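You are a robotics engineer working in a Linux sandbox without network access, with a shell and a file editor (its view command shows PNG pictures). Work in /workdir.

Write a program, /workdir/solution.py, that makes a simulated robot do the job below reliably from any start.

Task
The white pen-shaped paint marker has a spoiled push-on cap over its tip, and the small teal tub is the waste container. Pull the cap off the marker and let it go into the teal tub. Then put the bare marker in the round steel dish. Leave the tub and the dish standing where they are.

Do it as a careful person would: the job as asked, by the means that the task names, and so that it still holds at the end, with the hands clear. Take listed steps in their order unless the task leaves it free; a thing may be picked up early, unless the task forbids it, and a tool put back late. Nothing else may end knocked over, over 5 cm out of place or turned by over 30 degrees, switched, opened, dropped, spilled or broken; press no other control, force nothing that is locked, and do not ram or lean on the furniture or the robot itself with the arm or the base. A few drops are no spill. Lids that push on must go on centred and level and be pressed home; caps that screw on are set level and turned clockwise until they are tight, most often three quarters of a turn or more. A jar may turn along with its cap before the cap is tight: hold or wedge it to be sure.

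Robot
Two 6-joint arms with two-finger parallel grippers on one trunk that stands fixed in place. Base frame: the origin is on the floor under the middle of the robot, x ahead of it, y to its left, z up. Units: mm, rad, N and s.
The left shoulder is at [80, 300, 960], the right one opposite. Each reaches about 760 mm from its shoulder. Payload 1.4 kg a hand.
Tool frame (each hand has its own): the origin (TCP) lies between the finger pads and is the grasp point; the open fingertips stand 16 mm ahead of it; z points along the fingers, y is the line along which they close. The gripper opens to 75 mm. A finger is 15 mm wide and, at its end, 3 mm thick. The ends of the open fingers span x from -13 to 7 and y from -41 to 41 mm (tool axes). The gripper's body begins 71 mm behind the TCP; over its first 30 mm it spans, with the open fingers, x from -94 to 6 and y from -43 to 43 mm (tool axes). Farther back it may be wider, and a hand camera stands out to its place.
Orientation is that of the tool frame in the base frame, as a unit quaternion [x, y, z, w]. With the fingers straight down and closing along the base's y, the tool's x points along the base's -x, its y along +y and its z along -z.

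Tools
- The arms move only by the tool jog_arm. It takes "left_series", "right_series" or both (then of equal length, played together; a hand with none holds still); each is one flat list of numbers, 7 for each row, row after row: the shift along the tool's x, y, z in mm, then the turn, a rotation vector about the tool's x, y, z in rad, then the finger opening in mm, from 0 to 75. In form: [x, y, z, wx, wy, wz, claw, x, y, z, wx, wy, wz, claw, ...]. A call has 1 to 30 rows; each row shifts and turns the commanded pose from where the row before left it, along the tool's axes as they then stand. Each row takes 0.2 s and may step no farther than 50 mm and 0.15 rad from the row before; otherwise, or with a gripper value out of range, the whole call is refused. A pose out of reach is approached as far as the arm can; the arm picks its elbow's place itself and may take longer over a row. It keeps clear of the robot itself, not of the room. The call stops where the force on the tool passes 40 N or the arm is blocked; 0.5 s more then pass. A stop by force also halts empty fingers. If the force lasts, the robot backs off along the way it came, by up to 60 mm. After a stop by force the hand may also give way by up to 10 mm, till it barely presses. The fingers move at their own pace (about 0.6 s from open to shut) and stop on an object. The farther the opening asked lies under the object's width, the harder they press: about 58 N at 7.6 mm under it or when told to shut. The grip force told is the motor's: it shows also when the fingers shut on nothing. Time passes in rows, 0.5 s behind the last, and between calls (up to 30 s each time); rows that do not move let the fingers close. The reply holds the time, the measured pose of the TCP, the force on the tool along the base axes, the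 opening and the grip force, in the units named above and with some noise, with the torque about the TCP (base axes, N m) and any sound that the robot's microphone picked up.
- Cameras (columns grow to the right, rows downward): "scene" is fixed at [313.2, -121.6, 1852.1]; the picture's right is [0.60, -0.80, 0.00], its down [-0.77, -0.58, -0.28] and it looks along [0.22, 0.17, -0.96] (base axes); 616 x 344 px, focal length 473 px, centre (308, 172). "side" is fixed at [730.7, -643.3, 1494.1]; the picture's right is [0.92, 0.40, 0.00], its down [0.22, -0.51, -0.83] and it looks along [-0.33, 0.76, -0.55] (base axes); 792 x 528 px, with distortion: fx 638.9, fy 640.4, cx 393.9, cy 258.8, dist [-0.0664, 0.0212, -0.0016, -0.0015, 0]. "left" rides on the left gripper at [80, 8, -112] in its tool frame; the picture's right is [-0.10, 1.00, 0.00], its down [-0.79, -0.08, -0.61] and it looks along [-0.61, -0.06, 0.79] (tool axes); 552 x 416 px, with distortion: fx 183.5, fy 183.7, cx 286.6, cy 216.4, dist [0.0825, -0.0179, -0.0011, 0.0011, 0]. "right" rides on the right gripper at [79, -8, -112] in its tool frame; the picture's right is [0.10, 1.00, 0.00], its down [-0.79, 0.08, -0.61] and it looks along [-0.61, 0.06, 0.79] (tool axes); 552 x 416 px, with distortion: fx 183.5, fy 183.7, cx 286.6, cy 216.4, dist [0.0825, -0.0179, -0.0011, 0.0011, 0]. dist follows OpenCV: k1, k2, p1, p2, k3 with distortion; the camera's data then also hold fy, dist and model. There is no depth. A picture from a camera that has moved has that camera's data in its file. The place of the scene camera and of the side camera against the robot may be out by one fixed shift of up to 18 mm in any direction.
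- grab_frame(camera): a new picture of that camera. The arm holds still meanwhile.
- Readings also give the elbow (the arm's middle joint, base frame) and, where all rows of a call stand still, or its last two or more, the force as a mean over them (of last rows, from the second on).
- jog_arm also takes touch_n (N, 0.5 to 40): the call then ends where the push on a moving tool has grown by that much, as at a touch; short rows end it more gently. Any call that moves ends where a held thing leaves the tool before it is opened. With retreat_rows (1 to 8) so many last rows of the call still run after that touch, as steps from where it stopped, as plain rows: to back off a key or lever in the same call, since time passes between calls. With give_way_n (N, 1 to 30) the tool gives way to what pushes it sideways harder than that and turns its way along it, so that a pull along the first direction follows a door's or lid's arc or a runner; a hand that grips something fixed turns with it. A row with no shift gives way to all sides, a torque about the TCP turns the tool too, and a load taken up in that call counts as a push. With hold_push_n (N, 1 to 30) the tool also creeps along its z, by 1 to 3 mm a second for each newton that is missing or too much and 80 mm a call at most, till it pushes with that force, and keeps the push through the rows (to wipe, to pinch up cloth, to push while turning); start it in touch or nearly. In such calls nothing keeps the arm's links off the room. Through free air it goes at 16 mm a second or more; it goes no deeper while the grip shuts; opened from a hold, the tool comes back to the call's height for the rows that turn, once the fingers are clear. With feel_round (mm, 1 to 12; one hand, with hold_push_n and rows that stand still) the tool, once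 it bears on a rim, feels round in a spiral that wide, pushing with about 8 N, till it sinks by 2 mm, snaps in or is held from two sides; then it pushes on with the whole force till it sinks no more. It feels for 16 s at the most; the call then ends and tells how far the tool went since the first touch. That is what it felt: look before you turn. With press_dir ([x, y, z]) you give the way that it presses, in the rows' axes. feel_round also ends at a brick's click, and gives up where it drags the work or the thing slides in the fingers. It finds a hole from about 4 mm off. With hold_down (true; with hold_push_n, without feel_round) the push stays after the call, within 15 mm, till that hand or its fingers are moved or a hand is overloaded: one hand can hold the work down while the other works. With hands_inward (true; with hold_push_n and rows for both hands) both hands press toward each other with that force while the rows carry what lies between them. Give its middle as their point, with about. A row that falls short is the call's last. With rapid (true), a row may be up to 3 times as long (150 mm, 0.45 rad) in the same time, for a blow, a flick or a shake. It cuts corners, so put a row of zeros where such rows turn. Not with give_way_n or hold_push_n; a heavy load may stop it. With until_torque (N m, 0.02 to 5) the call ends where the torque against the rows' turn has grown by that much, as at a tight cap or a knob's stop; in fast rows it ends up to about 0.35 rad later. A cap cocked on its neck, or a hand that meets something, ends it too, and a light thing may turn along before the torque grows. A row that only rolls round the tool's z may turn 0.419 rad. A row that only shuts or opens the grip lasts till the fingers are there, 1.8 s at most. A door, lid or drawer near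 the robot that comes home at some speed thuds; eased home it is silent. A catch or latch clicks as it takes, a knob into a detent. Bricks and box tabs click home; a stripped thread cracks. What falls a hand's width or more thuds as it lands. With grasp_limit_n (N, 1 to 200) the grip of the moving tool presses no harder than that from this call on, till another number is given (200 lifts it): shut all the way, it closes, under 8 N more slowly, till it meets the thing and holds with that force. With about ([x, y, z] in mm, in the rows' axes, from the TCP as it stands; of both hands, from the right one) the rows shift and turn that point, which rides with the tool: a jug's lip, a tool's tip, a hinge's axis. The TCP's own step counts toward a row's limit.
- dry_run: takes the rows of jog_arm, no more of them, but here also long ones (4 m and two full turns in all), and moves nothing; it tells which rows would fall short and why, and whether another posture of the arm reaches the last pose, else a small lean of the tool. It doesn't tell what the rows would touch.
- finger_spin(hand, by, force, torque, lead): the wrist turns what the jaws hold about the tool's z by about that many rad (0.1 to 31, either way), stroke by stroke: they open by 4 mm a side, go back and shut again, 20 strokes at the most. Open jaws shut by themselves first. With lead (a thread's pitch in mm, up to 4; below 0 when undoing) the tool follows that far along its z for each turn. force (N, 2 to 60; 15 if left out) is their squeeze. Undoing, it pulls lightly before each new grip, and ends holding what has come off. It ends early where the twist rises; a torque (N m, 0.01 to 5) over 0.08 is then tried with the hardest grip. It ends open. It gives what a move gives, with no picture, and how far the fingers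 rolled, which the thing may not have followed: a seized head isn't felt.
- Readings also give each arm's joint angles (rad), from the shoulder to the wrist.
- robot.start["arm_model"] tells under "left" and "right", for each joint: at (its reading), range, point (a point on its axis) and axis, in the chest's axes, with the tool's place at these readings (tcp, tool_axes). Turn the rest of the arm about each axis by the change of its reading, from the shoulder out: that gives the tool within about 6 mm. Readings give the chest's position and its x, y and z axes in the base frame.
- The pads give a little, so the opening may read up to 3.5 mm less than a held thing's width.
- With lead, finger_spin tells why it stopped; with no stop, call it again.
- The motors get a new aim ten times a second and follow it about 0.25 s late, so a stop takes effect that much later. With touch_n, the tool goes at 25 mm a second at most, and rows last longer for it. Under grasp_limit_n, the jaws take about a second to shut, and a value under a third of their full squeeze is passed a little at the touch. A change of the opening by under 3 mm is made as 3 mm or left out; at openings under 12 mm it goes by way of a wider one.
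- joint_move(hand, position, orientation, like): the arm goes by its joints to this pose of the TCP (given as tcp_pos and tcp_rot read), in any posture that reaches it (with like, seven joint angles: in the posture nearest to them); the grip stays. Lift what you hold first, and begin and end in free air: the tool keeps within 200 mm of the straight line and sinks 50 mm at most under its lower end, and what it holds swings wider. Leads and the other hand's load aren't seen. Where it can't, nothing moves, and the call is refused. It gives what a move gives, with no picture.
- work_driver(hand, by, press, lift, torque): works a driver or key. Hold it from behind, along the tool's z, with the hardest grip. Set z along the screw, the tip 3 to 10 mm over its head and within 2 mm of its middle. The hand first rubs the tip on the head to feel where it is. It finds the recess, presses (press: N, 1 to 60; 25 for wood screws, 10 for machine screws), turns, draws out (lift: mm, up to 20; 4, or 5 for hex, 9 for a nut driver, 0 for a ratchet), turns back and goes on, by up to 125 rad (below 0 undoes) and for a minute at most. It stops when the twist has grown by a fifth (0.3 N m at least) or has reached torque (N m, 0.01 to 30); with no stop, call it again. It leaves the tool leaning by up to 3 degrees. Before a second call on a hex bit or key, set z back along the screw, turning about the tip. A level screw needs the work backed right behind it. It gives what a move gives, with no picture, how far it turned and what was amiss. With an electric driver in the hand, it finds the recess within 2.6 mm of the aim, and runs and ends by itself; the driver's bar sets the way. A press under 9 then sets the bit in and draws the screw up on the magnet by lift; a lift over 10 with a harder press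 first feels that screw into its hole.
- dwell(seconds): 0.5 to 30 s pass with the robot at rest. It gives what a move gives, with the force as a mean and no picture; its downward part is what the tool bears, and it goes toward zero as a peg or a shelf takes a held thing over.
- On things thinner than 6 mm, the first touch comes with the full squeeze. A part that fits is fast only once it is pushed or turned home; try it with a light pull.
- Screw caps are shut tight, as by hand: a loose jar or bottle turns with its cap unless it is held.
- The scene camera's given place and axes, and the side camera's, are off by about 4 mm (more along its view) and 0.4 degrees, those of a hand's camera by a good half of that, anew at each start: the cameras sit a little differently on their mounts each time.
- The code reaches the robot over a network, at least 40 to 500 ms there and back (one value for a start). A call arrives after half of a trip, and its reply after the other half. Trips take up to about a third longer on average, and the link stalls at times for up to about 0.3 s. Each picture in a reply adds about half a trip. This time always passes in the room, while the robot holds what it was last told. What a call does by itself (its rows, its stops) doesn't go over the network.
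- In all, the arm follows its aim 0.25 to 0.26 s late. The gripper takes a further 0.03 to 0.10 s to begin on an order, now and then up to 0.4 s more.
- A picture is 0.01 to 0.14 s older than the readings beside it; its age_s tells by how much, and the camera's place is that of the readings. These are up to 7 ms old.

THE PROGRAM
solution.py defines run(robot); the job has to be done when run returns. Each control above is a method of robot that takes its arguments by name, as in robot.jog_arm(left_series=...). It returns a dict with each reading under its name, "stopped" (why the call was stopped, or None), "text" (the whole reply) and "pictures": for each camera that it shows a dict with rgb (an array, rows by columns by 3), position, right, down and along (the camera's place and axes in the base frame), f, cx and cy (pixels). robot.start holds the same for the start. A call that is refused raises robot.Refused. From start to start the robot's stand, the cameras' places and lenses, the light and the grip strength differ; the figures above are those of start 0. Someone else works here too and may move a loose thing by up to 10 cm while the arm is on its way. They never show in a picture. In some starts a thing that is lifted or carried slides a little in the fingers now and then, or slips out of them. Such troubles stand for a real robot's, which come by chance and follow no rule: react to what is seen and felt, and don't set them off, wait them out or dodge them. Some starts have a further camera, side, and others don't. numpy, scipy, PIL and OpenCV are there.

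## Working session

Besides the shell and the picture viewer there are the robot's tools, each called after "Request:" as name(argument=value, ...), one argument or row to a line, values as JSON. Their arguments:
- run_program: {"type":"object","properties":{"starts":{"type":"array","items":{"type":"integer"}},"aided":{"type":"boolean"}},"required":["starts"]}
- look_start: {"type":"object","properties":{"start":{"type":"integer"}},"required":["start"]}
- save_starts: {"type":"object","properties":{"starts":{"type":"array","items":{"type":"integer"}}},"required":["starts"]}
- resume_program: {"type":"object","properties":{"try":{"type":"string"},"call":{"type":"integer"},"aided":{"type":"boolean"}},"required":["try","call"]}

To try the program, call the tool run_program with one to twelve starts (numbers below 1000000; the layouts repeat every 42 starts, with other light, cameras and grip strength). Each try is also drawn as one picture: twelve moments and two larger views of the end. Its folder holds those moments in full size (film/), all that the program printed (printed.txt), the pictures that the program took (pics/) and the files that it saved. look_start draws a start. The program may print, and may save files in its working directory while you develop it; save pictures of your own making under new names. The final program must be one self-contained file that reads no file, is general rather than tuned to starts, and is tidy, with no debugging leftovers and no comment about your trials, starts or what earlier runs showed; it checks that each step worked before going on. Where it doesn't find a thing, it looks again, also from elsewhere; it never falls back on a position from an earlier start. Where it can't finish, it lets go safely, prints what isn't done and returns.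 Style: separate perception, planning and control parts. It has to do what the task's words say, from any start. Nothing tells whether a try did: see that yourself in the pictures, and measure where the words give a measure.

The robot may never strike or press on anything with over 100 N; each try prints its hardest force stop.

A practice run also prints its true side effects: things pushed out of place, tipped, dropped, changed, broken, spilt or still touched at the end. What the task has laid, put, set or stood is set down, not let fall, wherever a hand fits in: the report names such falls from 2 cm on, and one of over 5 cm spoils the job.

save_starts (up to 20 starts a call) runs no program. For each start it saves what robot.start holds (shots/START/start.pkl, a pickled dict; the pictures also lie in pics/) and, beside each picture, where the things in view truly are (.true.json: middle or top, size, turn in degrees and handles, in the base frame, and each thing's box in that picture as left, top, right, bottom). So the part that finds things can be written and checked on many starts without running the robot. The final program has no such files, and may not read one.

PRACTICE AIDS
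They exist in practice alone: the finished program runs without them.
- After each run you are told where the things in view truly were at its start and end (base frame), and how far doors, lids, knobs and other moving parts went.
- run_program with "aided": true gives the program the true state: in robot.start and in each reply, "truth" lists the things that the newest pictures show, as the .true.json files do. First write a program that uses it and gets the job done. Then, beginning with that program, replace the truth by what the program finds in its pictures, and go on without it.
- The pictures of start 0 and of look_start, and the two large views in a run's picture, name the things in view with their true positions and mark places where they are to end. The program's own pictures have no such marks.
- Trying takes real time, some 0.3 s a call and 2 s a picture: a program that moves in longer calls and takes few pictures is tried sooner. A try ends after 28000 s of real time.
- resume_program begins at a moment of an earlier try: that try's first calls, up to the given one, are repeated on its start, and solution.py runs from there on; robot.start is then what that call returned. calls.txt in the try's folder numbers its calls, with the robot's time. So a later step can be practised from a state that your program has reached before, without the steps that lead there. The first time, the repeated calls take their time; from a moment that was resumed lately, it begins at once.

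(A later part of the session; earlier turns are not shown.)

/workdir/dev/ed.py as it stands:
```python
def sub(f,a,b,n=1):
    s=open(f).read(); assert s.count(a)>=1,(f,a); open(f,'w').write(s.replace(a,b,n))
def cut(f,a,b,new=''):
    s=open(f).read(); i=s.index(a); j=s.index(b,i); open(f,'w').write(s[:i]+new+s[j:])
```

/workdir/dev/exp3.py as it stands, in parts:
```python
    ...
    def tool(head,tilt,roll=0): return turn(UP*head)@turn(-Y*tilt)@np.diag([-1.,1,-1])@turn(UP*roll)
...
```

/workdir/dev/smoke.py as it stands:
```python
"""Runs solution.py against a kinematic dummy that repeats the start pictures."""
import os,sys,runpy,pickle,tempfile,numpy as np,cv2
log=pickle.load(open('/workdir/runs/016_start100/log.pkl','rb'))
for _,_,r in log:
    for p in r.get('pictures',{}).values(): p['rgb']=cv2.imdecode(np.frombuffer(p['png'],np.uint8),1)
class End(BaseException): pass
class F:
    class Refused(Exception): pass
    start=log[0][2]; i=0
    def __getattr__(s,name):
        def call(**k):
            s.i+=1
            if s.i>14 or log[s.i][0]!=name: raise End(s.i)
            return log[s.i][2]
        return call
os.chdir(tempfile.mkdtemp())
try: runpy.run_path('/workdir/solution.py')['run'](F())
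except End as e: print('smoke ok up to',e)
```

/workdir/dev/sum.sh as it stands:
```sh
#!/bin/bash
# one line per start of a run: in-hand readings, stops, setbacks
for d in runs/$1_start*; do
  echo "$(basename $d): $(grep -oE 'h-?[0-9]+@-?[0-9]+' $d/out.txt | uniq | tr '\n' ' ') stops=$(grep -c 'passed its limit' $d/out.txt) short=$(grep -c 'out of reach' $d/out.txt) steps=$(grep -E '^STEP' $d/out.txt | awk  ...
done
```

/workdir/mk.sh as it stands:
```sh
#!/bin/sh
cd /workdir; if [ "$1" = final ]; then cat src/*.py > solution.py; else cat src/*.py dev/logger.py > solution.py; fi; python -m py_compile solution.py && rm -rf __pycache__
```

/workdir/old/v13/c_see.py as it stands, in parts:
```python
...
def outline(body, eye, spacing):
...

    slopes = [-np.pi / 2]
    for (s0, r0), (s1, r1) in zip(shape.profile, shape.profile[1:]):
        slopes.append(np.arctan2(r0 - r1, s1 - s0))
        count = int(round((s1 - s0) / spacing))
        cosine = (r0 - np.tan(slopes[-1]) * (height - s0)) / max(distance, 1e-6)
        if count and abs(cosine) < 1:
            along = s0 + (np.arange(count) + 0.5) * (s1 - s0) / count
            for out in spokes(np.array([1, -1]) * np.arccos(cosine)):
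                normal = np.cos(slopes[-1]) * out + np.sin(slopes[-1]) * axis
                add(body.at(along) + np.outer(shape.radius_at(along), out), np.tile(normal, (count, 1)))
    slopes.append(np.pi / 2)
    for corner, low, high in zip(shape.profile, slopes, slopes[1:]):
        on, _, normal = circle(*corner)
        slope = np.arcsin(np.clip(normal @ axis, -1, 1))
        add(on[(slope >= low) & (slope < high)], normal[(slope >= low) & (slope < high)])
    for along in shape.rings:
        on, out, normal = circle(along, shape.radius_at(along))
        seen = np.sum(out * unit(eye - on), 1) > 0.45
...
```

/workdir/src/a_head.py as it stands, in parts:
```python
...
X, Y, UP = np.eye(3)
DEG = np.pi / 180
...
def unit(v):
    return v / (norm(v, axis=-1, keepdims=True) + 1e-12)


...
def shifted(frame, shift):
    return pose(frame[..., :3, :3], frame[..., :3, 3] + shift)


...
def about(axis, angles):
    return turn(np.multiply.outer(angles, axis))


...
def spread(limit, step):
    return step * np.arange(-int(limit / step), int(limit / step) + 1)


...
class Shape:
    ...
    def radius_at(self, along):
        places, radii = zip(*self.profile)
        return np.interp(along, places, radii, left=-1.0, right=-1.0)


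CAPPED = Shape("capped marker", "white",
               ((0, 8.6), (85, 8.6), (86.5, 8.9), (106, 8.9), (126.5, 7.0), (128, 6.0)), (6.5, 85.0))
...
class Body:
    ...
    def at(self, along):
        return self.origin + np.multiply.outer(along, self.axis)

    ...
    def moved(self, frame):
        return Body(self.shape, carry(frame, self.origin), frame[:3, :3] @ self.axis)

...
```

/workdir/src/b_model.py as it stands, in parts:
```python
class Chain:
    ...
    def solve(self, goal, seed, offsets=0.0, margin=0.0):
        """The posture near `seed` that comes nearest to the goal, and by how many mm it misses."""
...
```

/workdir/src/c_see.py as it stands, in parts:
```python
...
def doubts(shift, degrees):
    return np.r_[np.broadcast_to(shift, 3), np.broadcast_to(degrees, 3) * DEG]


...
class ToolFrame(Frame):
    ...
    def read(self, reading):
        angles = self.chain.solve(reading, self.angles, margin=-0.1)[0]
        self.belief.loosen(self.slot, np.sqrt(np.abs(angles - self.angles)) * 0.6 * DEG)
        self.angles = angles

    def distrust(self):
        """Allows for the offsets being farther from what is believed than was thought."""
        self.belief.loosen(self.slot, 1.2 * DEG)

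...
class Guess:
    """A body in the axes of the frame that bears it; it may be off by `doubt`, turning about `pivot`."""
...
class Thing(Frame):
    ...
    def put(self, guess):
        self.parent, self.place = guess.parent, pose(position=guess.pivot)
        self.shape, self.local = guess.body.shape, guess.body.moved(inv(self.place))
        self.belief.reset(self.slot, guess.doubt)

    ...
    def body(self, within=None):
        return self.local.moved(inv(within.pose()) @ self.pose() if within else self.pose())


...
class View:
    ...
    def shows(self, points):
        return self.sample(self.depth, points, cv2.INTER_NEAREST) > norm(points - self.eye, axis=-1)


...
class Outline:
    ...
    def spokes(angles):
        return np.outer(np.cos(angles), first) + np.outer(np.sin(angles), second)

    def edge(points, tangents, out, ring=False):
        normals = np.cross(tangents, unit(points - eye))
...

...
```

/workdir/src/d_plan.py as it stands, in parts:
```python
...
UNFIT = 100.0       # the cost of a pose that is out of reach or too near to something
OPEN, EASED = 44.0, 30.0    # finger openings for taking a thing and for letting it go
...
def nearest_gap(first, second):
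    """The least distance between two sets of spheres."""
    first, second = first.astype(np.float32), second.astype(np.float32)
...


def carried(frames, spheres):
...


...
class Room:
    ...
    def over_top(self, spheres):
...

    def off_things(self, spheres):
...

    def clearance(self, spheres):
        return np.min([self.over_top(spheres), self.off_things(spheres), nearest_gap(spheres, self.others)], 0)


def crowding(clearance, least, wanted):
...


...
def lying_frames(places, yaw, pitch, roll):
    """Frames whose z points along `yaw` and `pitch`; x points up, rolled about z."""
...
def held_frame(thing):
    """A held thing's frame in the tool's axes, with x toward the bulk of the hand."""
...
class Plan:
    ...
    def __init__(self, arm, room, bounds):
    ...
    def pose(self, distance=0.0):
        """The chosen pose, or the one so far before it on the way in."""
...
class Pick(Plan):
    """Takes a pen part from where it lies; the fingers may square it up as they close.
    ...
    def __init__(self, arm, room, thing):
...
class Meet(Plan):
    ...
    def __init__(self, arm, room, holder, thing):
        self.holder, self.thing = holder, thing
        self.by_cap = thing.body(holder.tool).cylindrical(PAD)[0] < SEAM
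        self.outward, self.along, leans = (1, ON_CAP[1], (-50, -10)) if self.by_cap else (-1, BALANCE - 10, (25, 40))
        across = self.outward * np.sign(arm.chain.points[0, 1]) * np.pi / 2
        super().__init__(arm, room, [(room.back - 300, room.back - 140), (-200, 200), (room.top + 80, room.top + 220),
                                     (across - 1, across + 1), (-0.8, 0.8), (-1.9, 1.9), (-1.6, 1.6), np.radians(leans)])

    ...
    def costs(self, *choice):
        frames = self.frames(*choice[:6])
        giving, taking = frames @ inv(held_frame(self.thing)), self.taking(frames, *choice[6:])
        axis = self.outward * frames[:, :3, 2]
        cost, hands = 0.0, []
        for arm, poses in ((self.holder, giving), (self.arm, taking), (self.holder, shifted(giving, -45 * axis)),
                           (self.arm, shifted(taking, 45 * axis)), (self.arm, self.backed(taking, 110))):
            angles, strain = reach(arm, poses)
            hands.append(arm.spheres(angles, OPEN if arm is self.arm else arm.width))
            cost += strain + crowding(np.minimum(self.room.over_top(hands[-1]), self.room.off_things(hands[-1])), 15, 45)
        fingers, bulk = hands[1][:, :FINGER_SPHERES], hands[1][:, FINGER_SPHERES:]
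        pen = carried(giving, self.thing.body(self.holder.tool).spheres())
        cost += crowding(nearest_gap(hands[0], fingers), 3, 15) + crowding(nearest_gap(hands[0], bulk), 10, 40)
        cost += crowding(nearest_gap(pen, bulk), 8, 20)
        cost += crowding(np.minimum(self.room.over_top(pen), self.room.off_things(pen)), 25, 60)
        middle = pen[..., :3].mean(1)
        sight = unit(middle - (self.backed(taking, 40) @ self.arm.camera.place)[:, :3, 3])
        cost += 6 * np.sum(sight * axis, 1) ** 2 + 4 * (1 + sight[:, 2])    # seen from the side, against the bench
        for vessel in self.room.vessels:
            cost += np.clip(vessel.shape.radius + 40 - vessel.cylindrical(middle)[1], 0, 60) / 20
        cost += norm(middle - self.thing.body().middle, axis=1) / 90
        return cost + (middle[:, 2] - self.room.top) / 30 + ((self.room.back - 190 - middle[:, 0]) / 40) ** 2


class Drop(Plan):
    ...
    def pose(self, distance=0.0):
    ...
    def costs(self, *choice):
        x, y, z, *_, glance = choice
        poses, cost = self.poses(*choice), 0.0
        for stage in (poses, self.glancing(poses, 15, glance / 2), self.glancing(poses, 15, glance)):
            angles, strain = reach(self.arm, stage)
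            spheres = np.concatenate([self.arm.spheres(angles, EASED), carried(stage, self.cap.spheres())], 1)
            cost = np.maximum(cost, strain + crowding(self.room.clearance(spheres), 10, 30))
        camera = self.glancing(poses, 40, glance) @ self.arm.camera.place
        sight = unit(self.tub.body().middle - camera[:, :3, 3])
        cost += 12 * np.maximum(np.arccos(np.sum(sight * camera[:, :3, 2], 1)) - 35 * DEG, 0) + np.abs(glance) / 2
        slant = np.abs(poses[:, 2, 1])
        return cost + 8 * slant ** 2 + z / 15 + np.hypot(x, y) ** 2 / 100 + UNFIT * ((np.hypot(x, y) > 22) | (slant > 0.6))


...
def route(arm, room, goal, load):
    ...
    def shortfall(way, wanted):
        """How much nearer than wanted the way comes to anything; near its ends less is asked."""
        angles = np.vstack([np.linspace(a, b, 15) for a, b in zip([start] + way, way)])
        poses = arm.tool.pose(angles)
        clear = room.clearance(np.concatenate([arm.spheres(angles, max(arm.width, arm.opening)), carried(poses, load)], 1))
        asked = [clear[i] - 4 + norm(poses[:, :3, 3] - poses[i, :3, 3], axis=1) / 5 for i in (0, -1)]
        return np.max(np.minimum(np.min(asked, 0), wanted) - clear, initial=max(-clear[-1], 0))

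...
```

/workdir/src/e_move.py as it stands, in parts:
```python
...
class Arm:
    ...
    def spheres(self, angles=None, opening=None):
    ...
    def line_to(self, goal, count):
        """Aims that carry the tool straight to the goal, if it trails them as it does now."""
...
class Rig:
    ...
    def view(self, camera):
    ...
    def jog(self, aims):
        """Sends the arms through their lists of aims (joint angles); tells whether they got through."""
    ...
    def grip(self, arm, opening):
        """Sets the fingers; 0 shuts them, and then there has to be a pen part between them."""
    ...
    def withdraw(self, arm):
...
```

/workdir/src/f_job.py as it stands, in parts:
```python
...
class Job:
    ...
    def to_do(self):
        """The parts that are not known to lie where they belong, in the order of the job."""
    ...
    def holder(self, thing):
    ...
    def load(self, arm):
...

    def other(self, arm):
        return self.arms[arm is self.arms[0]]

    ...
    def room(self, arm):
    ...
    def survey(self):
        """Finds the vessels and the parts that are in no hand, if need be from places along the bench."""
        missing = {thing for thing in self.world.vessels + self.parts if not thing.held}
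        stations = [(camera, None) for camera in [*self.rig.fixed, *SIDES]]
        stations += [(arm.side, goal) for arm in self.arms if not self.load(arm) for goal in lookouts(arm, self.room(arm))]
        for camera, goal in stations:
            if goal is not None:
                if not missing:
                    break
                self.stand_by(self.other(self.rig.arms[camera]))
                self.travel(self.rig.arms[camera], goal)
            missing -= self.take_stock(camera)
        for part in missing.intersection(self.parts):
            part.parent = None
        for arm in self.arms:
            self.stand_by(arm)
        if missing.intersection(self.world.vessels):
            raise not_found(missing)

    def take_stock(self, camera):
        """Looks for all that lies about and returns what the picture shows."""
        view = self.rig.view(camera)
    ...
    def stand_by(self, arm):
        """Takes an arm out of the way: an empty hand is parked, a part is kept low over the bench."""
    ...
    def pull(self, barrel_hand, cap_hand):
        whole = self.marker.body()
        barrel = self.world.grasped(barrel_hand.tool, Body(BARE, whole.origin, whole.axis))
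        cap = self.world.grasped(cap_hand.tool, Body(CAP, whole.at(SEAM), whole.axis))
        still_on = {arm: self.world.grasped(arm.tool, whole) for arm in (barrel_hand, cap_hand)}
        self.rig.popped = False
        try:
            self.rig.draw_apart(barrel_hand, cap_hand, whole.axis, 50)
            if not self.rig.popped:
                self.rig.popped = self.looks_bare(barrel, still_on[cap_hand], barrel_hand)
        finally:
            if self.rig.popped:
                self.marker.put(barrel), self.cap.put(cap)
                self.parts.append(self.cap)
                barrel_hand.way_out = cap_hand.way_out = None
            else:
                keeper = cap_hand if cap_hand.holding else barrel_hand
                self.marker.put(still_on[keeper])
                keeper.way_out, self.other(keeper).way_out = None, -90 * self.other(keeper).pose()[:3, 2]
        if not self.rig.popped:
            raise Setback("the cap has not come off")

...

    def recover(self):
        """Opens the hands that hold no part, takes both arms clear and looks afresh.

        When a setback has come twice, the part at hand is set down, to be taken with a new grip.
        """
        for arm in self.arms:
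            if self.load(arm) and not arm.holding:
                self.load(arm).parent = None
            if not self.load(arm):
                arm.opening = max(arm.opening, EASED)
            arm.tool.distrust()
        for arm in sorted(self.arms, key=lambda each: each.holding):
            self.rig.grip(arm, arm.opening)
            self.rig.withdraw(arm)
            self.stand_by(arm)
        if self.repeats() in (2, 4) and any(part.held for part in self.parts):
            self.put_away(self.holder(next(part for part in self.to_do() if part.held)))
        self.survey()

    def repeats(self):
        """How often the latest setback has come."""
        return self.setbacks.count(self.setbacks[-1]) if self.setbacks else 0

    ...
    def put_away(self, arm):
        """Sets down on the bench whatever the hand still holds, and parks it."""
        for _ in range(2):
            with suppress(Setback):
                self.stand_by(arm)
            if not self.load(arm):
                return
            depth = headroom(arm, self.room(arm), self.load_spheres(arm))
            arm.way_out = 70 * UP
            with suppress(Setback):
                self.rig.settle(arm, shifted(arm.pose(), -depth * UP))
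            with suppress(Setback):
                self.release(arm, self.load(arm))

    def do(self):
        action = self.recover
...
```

```bash
cd /workdir && python - <<'E'
exec(open('dev/ed.py').read())
f='src/f_job.py'
cut(f,'    def recover(self):','    def repeats(','''    def get_clear(self):
        """Opens the hands that hold no part, and takes both arms out of the way."""
        for arm in self.arms:
            if self.load(arm) and not arm.holding:
                self.load(arm).parent = None
            if not self.load(arm):
                arm.opening = max(arm.opening, EASED)
        for arm in sorted(self.arms, key=lambda each: each.holding):
            self.rig.grip(arm, arm.opening)
            self.rig.withdraw(arm)
            self.stand_by(arm)

    def recover(self):
        """Gets clear and looks afresh; if a setback comes again, the part at hand is set down for a new grip."""
        for arm in self.arms:
            arm.tool.distrust()
        self.get_clear()
        held = [part for part in self.to_do() if part.held]
        if held and self.repeats() in (2, 4):
            self.put_away(self.holder(held[0]))
        self.survey()

''')
sub(f,'''        for arm in self.arms:
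            self.put_away(arm)
        undone = ["the cap is still on the marker"] * (self.marker.shape is CAPPED)
        undone += ["the cap was not seen in the tub"] * (not self.cap_binned)
        undone += ["the marker was not seen in the dish"] * (self.marker in self.to_do())
        print(f"Not done: {'; '.join(undone)}." if undone else "Done: the cap is in the tub and the marker in the dish.")
''','''        with suppress(Setback):
            self.get_clear()
        for arm in self.arms:
            self.put_away(arm)
        print(self.report())

    def report(self):
        undone = [text for text, is_so in (("the cap is still on the marker", self.marker.shape is CAPPED),
                                           ("the cap was not seen in the tub", not self.cap_binned),
                                           ("the marker was not seen in the dish", self.marker in self.to_do())) if is_so]
        return f"Not done: {'; '.join(undone)}." if undone else "Done: the cap is in the tub, the marker in the dish."
''')
E
awk 'length>120 {print FILENAME":"FNR": "$0}' src/*.py
```

```text
src/c_see.py:78:         return self.chain.solve(inv(self.parent.pose()) @ goal, self.angles if seed is None else seed, self.offsets, margin)
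src/c_see.py:227:             pieces += [edge(body.at(along) + np.outer(shape.radius_at(along), out), unit((s1 - s0) * axis + (r1 - r0) * out), out)
src/c_see.py:267:     usable = np.isfinite(values).all(1) & view.shows(edges.points) & view.shows(edges.points + edges.normals * 2 * size[:, None])
src/c_see.py:487:         guesses = [Guess(thing.parent, body.moved(pose(rotation, grip - rotation @ grip)), doubts([5, 0.7, 5], [1, 8, 1]), grip)
src/d_plan.py:166:         cost += crowding(self.room.off_things(spheres), 3, 25) + crowding(nearest_gap(spheres, self.room.others), 15, 40)
src/d_plan.py:184:                                      (across - 1, across + 1), (-0.8, 0.8), (-1.9, 1.9), (-1.6, 1.6), np.radians(leans)])
src/d_plan.py:207:             cost += strain + crowding(np.minimum(self.room.over_top(hands[-1]), self.room.off_things(hands[-1])), 15, 45)
src/d_plan.py:255:         return cost + 8 * slant ** 2 + z / 15 + np.hypot(x, y) ** 2 / 100 + UNFIT * ((np.hypot(x, y) > 22) | (slant > 0.6))
src/d_plan.py:273:         poses = lying_frames(places, yaw, pitch, roll) @ pose(position=-UP * body.shape.length / 2) @ inv(held_frame(self.thing))
src/d_plan.py:287:         cost += crowding(self.room.off_things(spheres), 4, 22) + crowding(nearest_gap(spheres, self.room.others), 15, 40)
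src/d_plan.py:339:         clear = room.clearance(np.concatenate([arm.spheres(angles, max(arm.width, arm.opening)), carried(poses, load)], 1))
src/e_move.py:136:             self.jog({arm: arm.line_to(shifted(arm.pose(), way * 8 * direction), 2) for arm, way in ((first, -1), (second, 1))})
src/f_job.py:68:         stations += [(arm.side, goal) for arm in self.arms if not self.load(arm) for goal in lookouts(arm, self.room(arm))]
src/f_job.py:142:         plan = min((Pick(arm, self.room(arm), thing) for arm in self.arms if not self.load(arm)), key=lambda each: each.cost)
src/f_job.py:307:                                            ("the marker was not seen in the dish", self.marker in self.to_do())) if is_so]
```

```bash
cd /workdir && cp -r src old/v15 && python - <<'E'
exec(open('dev/ed.py').read())
f='src/c_see.py'
sub(f,'''        return self.chain.solve(inv(self.parent.pose()) @ goal, self.angles if seed is None else seed, self.offsets, margin)''','''        seed = self.angles if seed is None else seed
        return self.chain.solve(inv(self.parent.pose()) @ goal, seed, self.offsets, margin)''')
sub(f,'''            pieces += [edge(body.at(along) + np.outer(shape.radius_at(along), out), unit((s1 - s0) * axis + (r1 - r0) * out), out)
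                       for out in spokes(np.array([1, -1]) * np.arccos(cosine))]''','''            for out in spokes(np.array([1, -1]) * np.arccos(cosine)):
                flank = body.at(along) + np.outer(shape.radius_at(along), out)
                pieces.append(edge(flank, unit((s1 - s0) * axis + (r1 - r0) * out), out))''')
sub(f,'''    usable = np.isfinite(values).all(1) & view.shows(edges.points) & view.shows(edges.points + edges.normals * 2 * size[:, None])''','''    beside = edges.points + edges.normals * 2 * size[:, None]
    usable = np.isfinite(values).all(1) & view.shows(edges.points) & view.shows(beside)''')
sub(f,'''        guesses = [Guess(thing.parent, body.moved(pose(rotation, grip - rotation @ grip)), doubts([5, 0.7, 5], [1, 8, 1]), grip)
                   for rotation in about(Y, spread(75, 15) * DEG)]''','''        swung = [body.moved(pose(rotation, grip - rotation @ grip)) for rotation in about(Y, spread(75, 15) * DEG)]
        guesses = [Guess(thing.parent, each, doubts([5, 0.7, 5], [1, 8, 1]), grip) for each in swung]''')
f='src/d_plan.py'
sub(f,'''    def clearance(self, spheres):
        return np.min([self.over_top(spheres), self.off_things(spheres), nearest_gap(spheres, self.others)], 0)''','''    def off_bench(self, spheres):
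        return np.minimum(self.over_top(spheres), self.off_things(spheres))

    def off_others(self, spheres):
        return nearest_gap(spheres, self.others)

    def clearance(self, spheres):
        return np.minimum(self.off_bench(spheres), self.off_others(spheres))''')
sub(f,'crowding(nearest_gap(spheres, self.room.others), 15, 40)','crowding(self.room.off_others(spheres), 15, 40)',2)
sub(f,'np.minimum(self.room.over_top(hands[-1]), self.room.off_things(hands[-1]))','self.room.off_bench(hands[-1])')
sub(f,'np.minimum(self.room.over_top(pen), self.room.off_things(pen))','self.room.off_bench(pen)')
sub(f,'''        super().__init__(arm, room, [(room.back - 300, room.back - 140), (-200, 200), (room.top + 80, room.top + 220),
                                     (across - 1, across + 1), (-0.8, 0.8), (-1.9, 1.9), (-1.6, 1.6), np.radians(leans)])''','''        places = [(room.back - 300, room.back - 140), (-200, 200), (room.top + 80, room.top + 220)]
        turns = [(across - 1, across + 1), (-0.8, 0.8), (-1.9, 1.9)]
        super().__init__(arm, room, places + turns + [(-1.6, 1.6), np.radians(leans)])''')
sub(f,'''        slant = np.abs(poses[:, 2, 1])
        return cost + 8 * slant ** 2 + z / 15 + np.hypot(x, y) ** 2 / 100 + UNFIT * ((np.hypot(x, y) > 22) | (slant > 0.6))''','''        slant, off_middle = np.abs(poses[:, 2, 1]), np.hypot(x, y)
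        return cost + 8 * slant ** 2 + z / 15 + off_middle ** 2 / 100 + UNFIT * ((off_middle > 22) | (slant > 0.6))''')
sub(f,'''        poses = lying_frames(places, yaw, pitch, roll) @ pose(position=-UP * body.shape.length / 2) @ inv(held_frame(self.thing))''','''        frames = lying_frames(places, yaw, pitch, roll) @ pose(position=-UP * body.shape.length / 2)
        poses = frames @ inv(held_frame(self.thing))''')
sub(f,'''        poses = arm.tool.pose(angles)
        clear = room.clearance(np.concatenate([arm.spheres(angles, max(arm.width, arm.opening)), carried(poses, load)], 1))''','''        poses, spheres = arm.tool.pose(angles), arm.spheres(angles, max(arm.width, arm.opening))
        clear = room.clearance(np.concatenate([spheres, carried(poses, load)], 1))''')
sub('src/e_move.py','''            self.jog({arm: arm.line_to(shifted(arm.pose(), way * 8 * direction), 2) for arm, way in ((first, -1), (second, 1))})''','''            self.jog({arm: arm.line_to(shifted(arm.pose(), step * direction), 2)
                      for arm, step in ((first, -8), (second, 8))})''')
f='src/f_job.py'
sub(f,'''    def other(self, arm):''','''    def free_arms(self):
        return [arm for arm in self.arms if not self.load(arm)]

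    def other(self, arm):''')
sub(f,'for arm in self.arms if not self.load(arm) for goal in','for arm in self.free_arms() for goal in')
sub(f,'''        plan = min((Pick(arm, self.room(arm), thing) for arm in self.arms if not self.load(arm)), key''','''        plan = min((Pick(arm, self.room(arm), thing) for arm in self.free_arms()), key''')
cut(f,'        undone = [text for','        return f"Not done','''        faults = {"the cap is still on the marker": self.marker.shape is CAPPED,
                  "the cap was not seen in the tub": not self.cap_binned,
                  "the marker was not seen in the dish": self.marker in self.to_do()}
        undone = [text for text, holds in faults.items() if holds]
''')
sub(f,'''                self.marker.put(barrel), self.cap.put(cap)
''','''                self.marker.put(barrel)
                self.cap.put(cap)
''')
E
awk 'length>120 {print FILENAME":"FNR": "$0}' src/*.py; ./mk.sh && python dev/smoke.py && python dev/plans.py 3 | cut -c1-120
```

```text
smoke ok up to 15
3 [ 723.99 -202.69  908.7 ] {}
   Pick right 4.9 [26.14 -0.01  0.01  0.81] J3 0.90 2.3s 
   Meet left 9.1 [ 624.37  -79.13 1001.43    1.57    0.11   -1.11    0.13   -0.56] J3 1.01 5.1s 57 47
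   Wait right 0.2 [ 0.48 -0.58  1.17 -0.01  0.81 -0.03] J3 1.09 0.9s 
   Drop left 14.7 [-11.6    4.8  130.52  -0.46   1.57  -0.31  -1.49] J3 0.60 3.6s 
   Lay right 8.3 [ 0.52  0.11  0.09  2.23 10.77] J3 0.69 1.2s tilt 53 fall 6 rim 6 cam 12
```

Request:
run_program(
  starts=[142,143,144,145,146,147,148,149,150,151,152,153],
)

```text
start 142: the program ran to its end; ended at 162 s after 90 calls; force stops 0; side effects: none; picture: runs/025_start142/film.png
truly, at the start (base frame, mm): paint marker middle [665.0, -153.0, 909.0], turned -88.0 degrees; steel parts dish middle [610.0, 110.0, 921.0], turned -90.0 degrees; red screwdriver middle [640.0, -300.0, 906.0], turned -90.0 degrees; marker cap middle [717.0, -151.0, 909.0], turned -88.0 degrees; teal wash tub middle [670.0, -50.0, 935.0], turned -90.0 degrees
truly, at the end (base frame, mm): paint marker middle [614.0, 110.0, 923.0], turned -52.0 degrees; steel parts dish middle [610.0, 110.0, 921.0], turned -90.0 degrees; red screwdriver middle [640.0, -300.0, 906.0], turned -90.0 degrees; teal wash tub middle [670.0, -50.0, 935.0], turned -90.0 degrees; marker cap middle [673.0, -53.0, 924.0], turned -68.0 degrees
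truly, parts that move: counting scale tare button slides from 0 (shut) to 2 (open) mm: -0 at the start, -0 to -0 on the way, -0 at the end
Done: the cap is in the tub, the marker in the dish.

start 143: the program ran to its end; ended at 151 s after 89 calls; force stops 0; side effects: none; picture: runs/025_start143/film.png
truly, at the start (base frame, mm): paint marker middle [665.0, -253.0, 909.0], turned -88.0 degrees; steel parts dish middle [610.0, 10.0, 921.0], turned -90.0 degrees; red screwdriver middle [640.0, -400.0, 906.0], turned -90.0 degrees; teal wash tub middle [670.0, -150.0, 935.0], turned -90.0 degrees; marker cap middle [717.0, -251.0, 909.0], turned -88.0 degrees
truly, at the end (base frame, mm): paint marker middle [613.0, 10.0, 923.0], turned -63.0 degrees; steel parts dish middle [610.0, 10.0, 921.0], turned -90.0 degrees; red screwdriver middle [640.0, -400.0, 906.0], turned -90.0 degrees; teal wash tub middle [668.0, -151.0, 935.0], turned -90.0 degrees; marker cap middle [666.0, -136.0, 913.0], turned -65.0 degrees
truly, parts that move: counting scale tare button slides from 0 (shut) to 2 (open) mm: -0 at the start, -0 to -0 on the way, -0 at the end
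Done: the cap is in the tub, the marker in the dish.

start 144: the program ran to its end; ended at 143 s after 86 calls; force stops 0; side effects: none; picture: runs/025_start144/film.png
truly, at the start (base frame, mm): paint marker middle [715.0, -203.0, 909.0], turned -88.0 degrees; steel parts dish middle [660.0, 60.0, 921.0], turned -90.0 degrees; red screwdriver middle [690.0, -350.0, 906.0], turned -90.0 degrees; teal wash tub middle [720.0, -100.0, 935.0], turned -90.0 degrees; marker cap middle [767.0, -201.0, 909.0], turned -88.0 degrees
truly, at the end (base frame, mm): paint marker middle [658.0, 66.0, 923.0], turned -62.0 degrees; steel parts dish middle [660.0, 60.0, 921.0], turned -90.0 degrees; red screwdriver middle [690.0, -350.0, 906.0], turned -90.0 degrees; teal wash tub middle [720.0, -100.0, 935.0], turned -90.0 degrees; marker cap middle [712.0, -88.0, 913.0], turned -139.0 degrees
truly, parts that move: counting scale tare button slides from 0 (shut) to 2 (open) mm: -0 at the start, -0 to -0 on the way, -0 at the end
Done: the cap is in the tub, the marker in the dish.

start 145: the program ran to its end; ended at 164 s after 89 calls; force stops 0; side effects: none; picture: runs/025_start145/film.png
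truly, at the start (base frame, mm): paint marker middle [665.0, -203.0, 909.0], turned -88.0 degrees; steel parts dish middle [610.0, 60.0, 921.0], turned -90.0 degrees; red screwdriver middle [640.0, -350.0, 906.0], turned -90.0 degrees; marker cap middle [717.0, -201.0, 909.0], turned -88.0 degrees; teal wash tub middle [670.0, -100.0, 935.0], turned -90.0 degrees
truly, at the end (base frame, mm): paint marker middle [610.0, 60.0, 923.0], turned -44.0 degrees; steel parts dish middle [610.0, 60.0, 921.0], turned -90.0 degrees; red screwdriver middle [640.0, -350.0, 906.0], turned -90.0 degrees; teal wash tub middle [670.0, -100.0, 935.0], turned -90.0 degrees; marker cap middle [658.0, -90.0, 913.0], turned 64.0 degrees
truly, parts that move: counting scale tare button slides from 0 (shut) to 2 (open) mm: -0 at the start, -0 to -0 on the way, -0 at the end
Done: the cap is in the tub, the marker in the dish.

start 146: the program ran to its end; ended at 157 s after 88 calls; force stops 0; side effects: none; picture: runs/025_start146/film.png
truly, at the start (base frame, mm): paint marker middle [665.0, -153.0, 909.0], turned -88.0 degrees; steel parts dish middle [610.0, 110.0, 921.0], turned -90.0 degrees; red screwdriver middle [640.0, -300.0, 906.0], turned -90.0 degrees; marker cap middle [717.0, -151.0, 909.0], turned -88.0 degrees; teal wash tub middle [670.0, -50.0, 935.0], turned -90.0 degrees
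truly, at the end (base frame, mm): paint marker middle [607.0, 115.0, 923.0], turned -69.0 degrees; steel parts dish middle [610.0, 110.0, 921.0], turned -90.0 degrees; red screwdriver middle [640.0, -300.0, 906.0], turned -90.0 degrees; teal wash tub middle [670.0, -50.0, 935.0], turned -90.0 degrees; marker cap middle [676.0, -45.0, 924.0], turned -37.0 degrees
truly, parts that move: counting scale tare button slides from 0 (shut) to 2 (open) mm: -0 at the start, -0 to -0 on the way, -0 at the end
Done: the cap is in the tub, the marker in the dish.

start 147: the program ran to its end; ended at 159 s after 86 calls; force stops 0; side effects: none; picture: runs/025_start147/film.png
truly, at the start (base frame, mm): paint marker middle [665.0, -253.0, 909.0], turned -88.0 degrees; steel parts dish middle [610.0, 10.0, 921.0], turned -90.0 degrees; red screwdriver middle [640.0, -400.0, 906.0], turned -90.0 degrees; teal wash tub middle [670.0, -150.0, 935.0], turned -90.0 degrees; marker cap middle [717.0, -251.0, 909.0], turned -88.0 degrees
truly, at the end (base frame, mm): paint marker middle [609.0, 14.0, 923.0], turned -72.0 degrees; steel parts dish middle [610.0, 10.0, 921.0], turned -90.0 degrees; red screwdriver middle [640.0, -400.0, 906.0], turned -90.0 degrees; marker cap middle [667.0, -156.0, 913.0], turned 117.0 degrees; teal wash tub middle [670.0, -150.0, 935.0], turned -90.0 degrees
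truly, parts that move: counting scale tare button slides from 0 (shut) to 2 (open) mm: -0 at the start, -0 to -0 on the way, -0 at the end
Done: the cap is in the tub, the marker in the dish.

start 148: the program ran to its end; ended at 162 s after 96 calls; force stops 0; side effects: none; picture: runs/025_start148/film.png
truly, at the start (base frame, mm): paint marker middle [715.0, -203.0, 909.0], turned -88.0 degrees; steel parts dish middle [660.0, 60.0, 921.0], turned -90.0 degrees; red screwdriver middle [690.0, -350.0, 906.0], turned -90.0 degrees; teal wash tub middle [720.0, -100.0, 935.0], turned -90.0 degrees; marker cap middle [767.0, -201.0, 909.0], turned -88.0 degrees
truly, at the end (base frame, mm): paint marker middle [661.0, 63.0, 923.0], turned -54.0 degrees; steel parts dish middle [660.0, 60.0, 921.0], turned -90.0 degrees; red screwdriver middle [690.0, -350.0, 906.0], turned -90.0 degrees; teal wash tub middle [719.0, -99.0, 935.0], turned -90.0 degrees; marker cap middle [715.0, -93.0, 913.0], turned -135.0 degrees
truly, parts that move: counting scale tare button slides from 0 (shut) to 2 (open) mm: -0 at the start, -0 to -0 on the way, -0 at the end
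Done: the cap is in the tub, the marker in the dish.

start 149: the program ran to its end; ended at 161 s after 87 calls; force stops 0; side effects: none; picture: runs/025_start149/film.png
truly, at the start (base frame, mm): paint marker middle [665.0, -203.0, 909.0], turned -88.0 degrees; steel parts dish middle [610.0, 60.0, 921.0], turned -90.0 degrees; red screwdriver middle [640.0, -350.0, 906.0], turned -90.0 degrees; marker cap middle [717.0, -201.0, 909.0], turned -88.0 degrees; teal wash tub middle [670.0, -100.0, 935.0], turned -90.0 degrees
truly, at the end (base frame, mm): paint marker middle [607.0, 61.0, 923.0], turned -55.0 degrees; steel parts dish middle [610.0, 60.0, 921.0], turned -90.0 degrees; red screwdriver middle [640.0, -350.0, 906.0], turned -90.0 degrees; teal wash tub middle [670.0, -100.0, 935.0], turned -90.0 degrees; marker cap middle [675.0, -98.0, 924.0], turned -131.0 degrees
truly, parts that move: counting scale tare button slides from 0 (shut) to 2 (open) mm: -0 at the start, -0 to -0 on the way, -0 at the end
Done: the cap is in the tub, the marker in the dish.

start 150: the program ran to its end; ended at 165 s after 91 calls; force stops 0; side effects: none; picture: runs/025_start150/film.png
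truly, at the start (base frame, mm): paint marker middle [665.0, -253.0, 909.0], turned -88.0 degrees; steel parts dish middle [610.0, 10.0, 921.0], turned -90.0 degrees; red screwdriver middle [640.0, -400.0, 906.0], turned -90.0 degrees; teal wash tub middle [670.0, -150.0, 935.0], turned -90.0 degrees; marker cap middle [717.0, -251.0, 909.0], turned -88.0 degrees
truly, at the end (base frame, mm): paint marker middle [609.0, 11.0, 923.0], turned -55.0 degrees; steel parts dish middle [610.0, 10.0, 921.0], turned -90.0 degrees; red screwdriver middle [640.0, -400.0, 906.0], turned -90.0 degrees; teal wash tub middle [669.0, -149.0, 935.0], turned -90.0 degrees; marker cap middle [660.0, -140.0, 913.0], turned -136.0 degrees
truly, parts that move: counting scale tare button slides from 0 (shut) to 2 (open) mm: -0 at the start, -0 to -0 on the way, -0 at the end
Done: the cap is in the tub, the marker in the dish.

start 151: the program ran to its end; ended at 142 s after 87 calls; force stops 0; side effects: none; picture: runs/025_start151/film.png
truly, at the start (base frame, mm): paint marker middle [715.0, -203.0, 909.0], turned -88.0 degrees; steel parts dish middle [660.0, 60.0, 921.0], turned -90.0 degrees; red screwdriver middle [690.0, -350.0, 906.0], turned -90.0 degrees; teal wash tub middle [720.0, -100.0, 935.0], turned -90.0 degrees; marker cap middle [767.0, -201.0, 909.0], turned -88.0 degrees
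truly, at the end (base frame, mm): paint marker middle [670.0, 55.0, 923.0], turned -66.0 degrees; steel parts dish middle [660.0, 60.0, 921.0], turned -90.0 degrees; red screwdriver middle [690.0, -350.0, 906.0], turned -90.0 degrees; teal wash tub middle [719.0, -99.0, 935.0], turned -90.0 degrees; marker cap middle [714.0, -90.0, 913.0], turned -136.0 degrees
truly, parts that move: counting scale tare button slides from 0 (shut) to 2 (open) mm: -0 at the start, -0 to -0 on the way, -0 at the end
Done: the cap is in the tub, the marker in the dish.

start 152: the program ran to its end; ended at 145 s after 89 calls; force stops 0; side effects: none; picture: runs/025_start152/film.png
truly, at the start (base frame, mm): paint marker middle [665.0, -203.0, 909.0], turned -88.0 degrees; steel parts dish middle [610.0, 60.0, 921.0], turned -90.0 degrees; red screwdriver middle [640.0, -350.0, 906.0], turned -90.0 degrees; marker cap middle [717.0, -201.0, 909.0], turned -88.0 degrees; teal wash tub middle [670.0, -100.0, 935.0], turned -90.0 degrees
truly, at the end (base frame, mm): paint marker middle [611.0, 57.0, 923.0], turned -41.0 degrees; steel parts dish middle [610.0, 60.0, 921.0], turned -90.0 degrees; red screwdriver middle [640.0, -350.0, 906.0], turned -90.0 degrees; marker cap middle [673.0, -107.0, 924.0], turned -24.0 degrees; teal wash tub middle [670.0, -100.0, 935.0], turned -90.0 degrees
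truly, parts that move: counting scale tare button slides from 0 (shut) to 2 (open) mm: -0 at the start, -0 to -0 on the way, -0 at the end
Done: the cap is in the tub, the marker in the dish.

start 153: the program ran to its end; ended at 135 s after 85 calls; force stops 0; side effects: none; picture: runs/025_start153/film.png
truly, at the start (base frame, mm): paint marker middle [665.0, -253.0, 909.0], turned -88.0 degrees; steel parts dish middle [610.0, 10.0, 921.0], turned -90.0 degrees; red screwdriver middle [640.0, -400.0, 906.0], turned -90.0 degrees; teal wash tub middle [670.0, -150.0, 935.0], turned -90.0 degrees; marker cap middle [717.0, -251.0, 909.0], turned -88.0 degrees
truly, at the end (base frame, mm): paint marker middle [610.0, 11.0, 923.0], turned -65.0 degrees; steel parts dish middle [610.0, 10.0, 921.0], turned -90.0 degrees; red screwdriver middle [640.0, -400.0, 906.0], turned -90.0 degrees; marker cap middle [658.0, -170.0, 925.0], turned -150.0 degrees; teal wash tub middle [670.0, -150.0, 935.0], turned -90.0 degrees
truly, parts that move: counting scale tare button slides from 0 (shut) to 2 (open) mm: -0 at the start, -0 to -0 on the way, -0 at the end
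Done: the cap is in the tub, the marker in the dish.
```

```bash
cd /workdir && dev/sum.sh 025 | awk '{print $1,$(NF-2),$(NF-1),$NF}' | tr '\n' ';'; ./mk.sh final && python dev/smoke.py && cp solution.py old/final_v16.py && grep -n -i -E "logger|FAULT|pickle|open\(|truth|debug|trial|TODO" solution.py; grep -n "print(" solution.py; grep -o "#.*" solution.py | grep -v "====" | cut -c1-110
```

```text
025_start142: stops=0 short=0 steps=rpublpp;025_start143: stops=0 short=0 steps=rpublpp;025_start144: stops=0 short=0 steps=rpublpp;025_start145: stops=0 short=0 steps=rpublpp;025_start146: stops=0 short=0 steps=rpublpp;025_start147: stops=0 short=0 steps=rpublpp;025_start148: stops=0 short=0 steps=rpublpp;025_start149: stops=0 short=0 steps=rpublpp;025_start150: stops=0 short=0 steps=rpublpp;025_start151: stops=0 short=0 steps=rpublpp;025_start152: stops=0 short=0 steps=rpublpp;025_start153: stops=0 short=0 steps=rpublpp;smoke ok up to 15
586:        draws = 1.2 * np.random.default_rng(0).standard_normal((count, len(values))) @ root.T
597:    trials = []
603:        trials.append((found.merit + 0.1 * (guess is None and found.support > 0.45), found, dict(vars(thing))))
605:    _, found, state = max(trials, key=lambda trial: trial[0])
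852:    random = np.random.default_rng(0)
1553:        faults = {"the cap is still on the marker": self.marker.shape is CAPPED,
1556:        undone = [text for text, holds in faults.items() if holds]
1541:                print(f"Setback: {reason}.")
1550:        print(self.report())
# bench height, refined by the pictures
# x and y ranges that the hands can serve
# Geometry
# of a vessel
# the elbow stays bent
# reaching forward
# the other joints make up for those that run into an end
# tool axes: where a pen part picked off a top lies between the fingers
# Perception
# it was read off the picture at hand, so only its surroundings need searching
# outward, square to the line of sight
# a dark line rather than a silhouette
# how much of the edge each point stands for, as foreshortened
# its mirroring outside can't be told from the bench: only rim and floor count
# so a silhouette beats the shading just inside it
# the share of the visible outline that met an edge
# the length of the visible outline, as a share of a whole one seen from the side
# the share of the outline that the picture can show
# how far this lies from what was believed, in squared standard deviations
# the x where the clutter behind the vessels begins
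# seen edge on, the dish has no outline
# too coarse a view for so thin a thing
# fine enough to tell its ends apart
# a glint can look somewhat like so small a thing
# Planning
# the cost of a pose that is out of reach or too near to something
# finger openings for taking a thing and for letting it go
# where along the marker the fingers can grip
# the marker's centre of weight, with or without its cap
# lets a hand reach far and still bring the marker down level
# beyond this x stands clutter that is not measured
# spheres: the other arm and its load
# the hand comes from behind its fingers and from above, in these shares
# a stretched arm is poor at fine moves
# seen from the side, against the bench
# with its elbow stretched, the arm misreads pose and force
# Control
# the shift that takes the hand clear, while it is in a tight place
# far more than the usual lag
# The job
# the cap joins it from the pull until it is seen in the tub
# ---- what is where
# ---- moving
# ---- the steps
```

View /workdir/runs/025_start151/film.png

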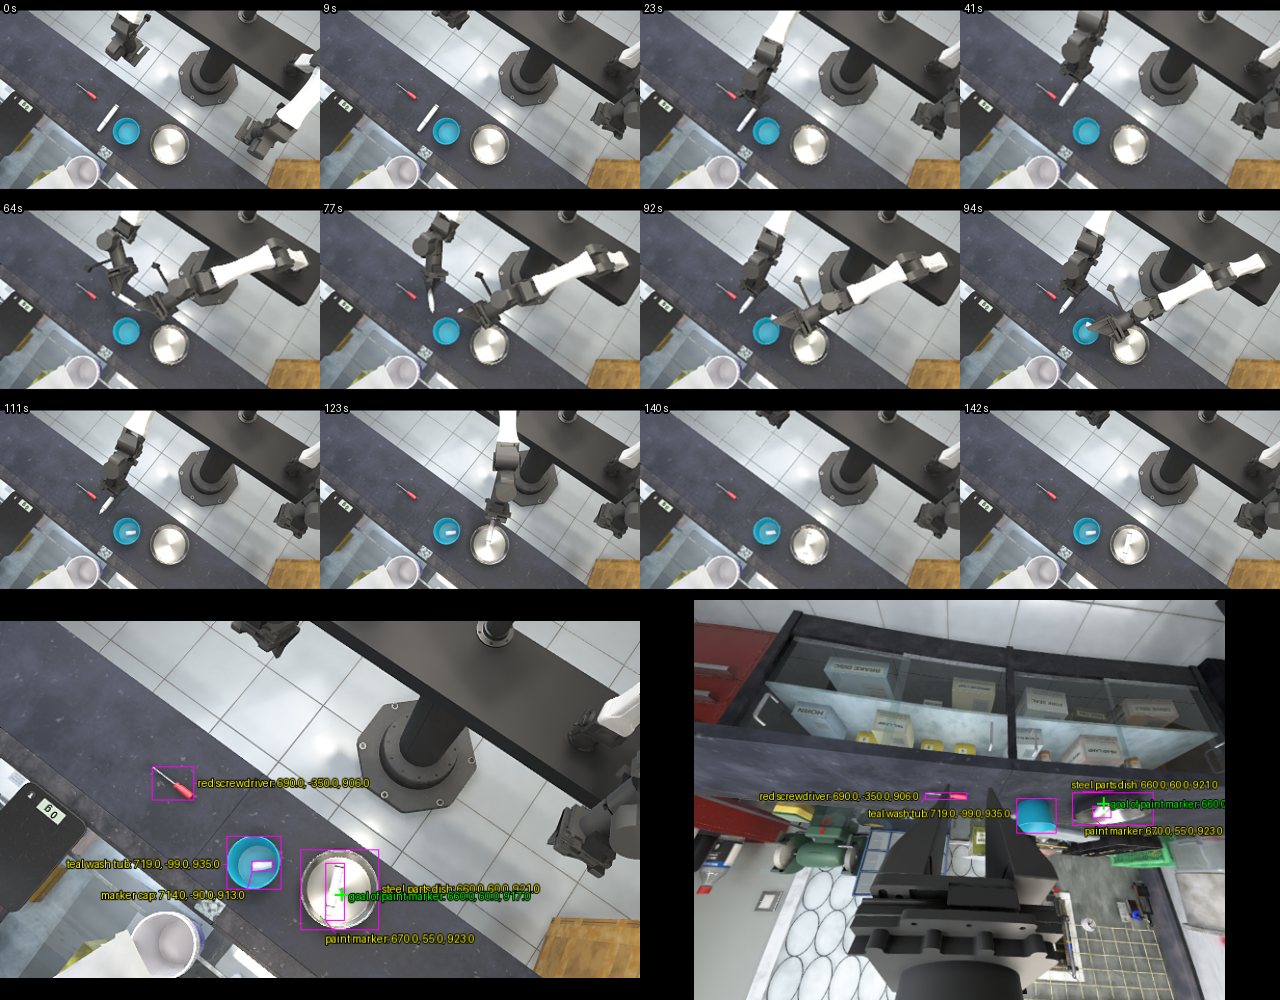

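```bash
cd /workdir && cat mk.sh && grep -n "trial" src/*.py solution.py; wc -l solution.py; ls runs | tail -5
```

```text
#!/bin/sh
cd /workdir; if [ "$1" = final ]; then cat src/*.py > solution.py; else cat src/*.py dev/logger.py > solution.py; fi; python -m py_compile solution.py && rm -rf __pycache__
src/c_see.py:357:    trials = []
src/c_see.py:363:        trials.append((found.merit + 0.1 * (guess is None and found.support > 0.45), found, dict(vars(thing))))
src/c_see.py:365:    _, found, state = max(trials, key=lambda trial: trial[0])
solution.py:597:    trials = []
solution.py:603:        trials.append((found.merit + 0.1 * (guess is None and found.support > 0.45), found, dict(vars(thing))))
solution.py:605:    _, found, state = max(trials, key=lambda trial: trial[0])
1561 solution.py
025_start149
025_start150
025_start151
025_start152
025_start153
```

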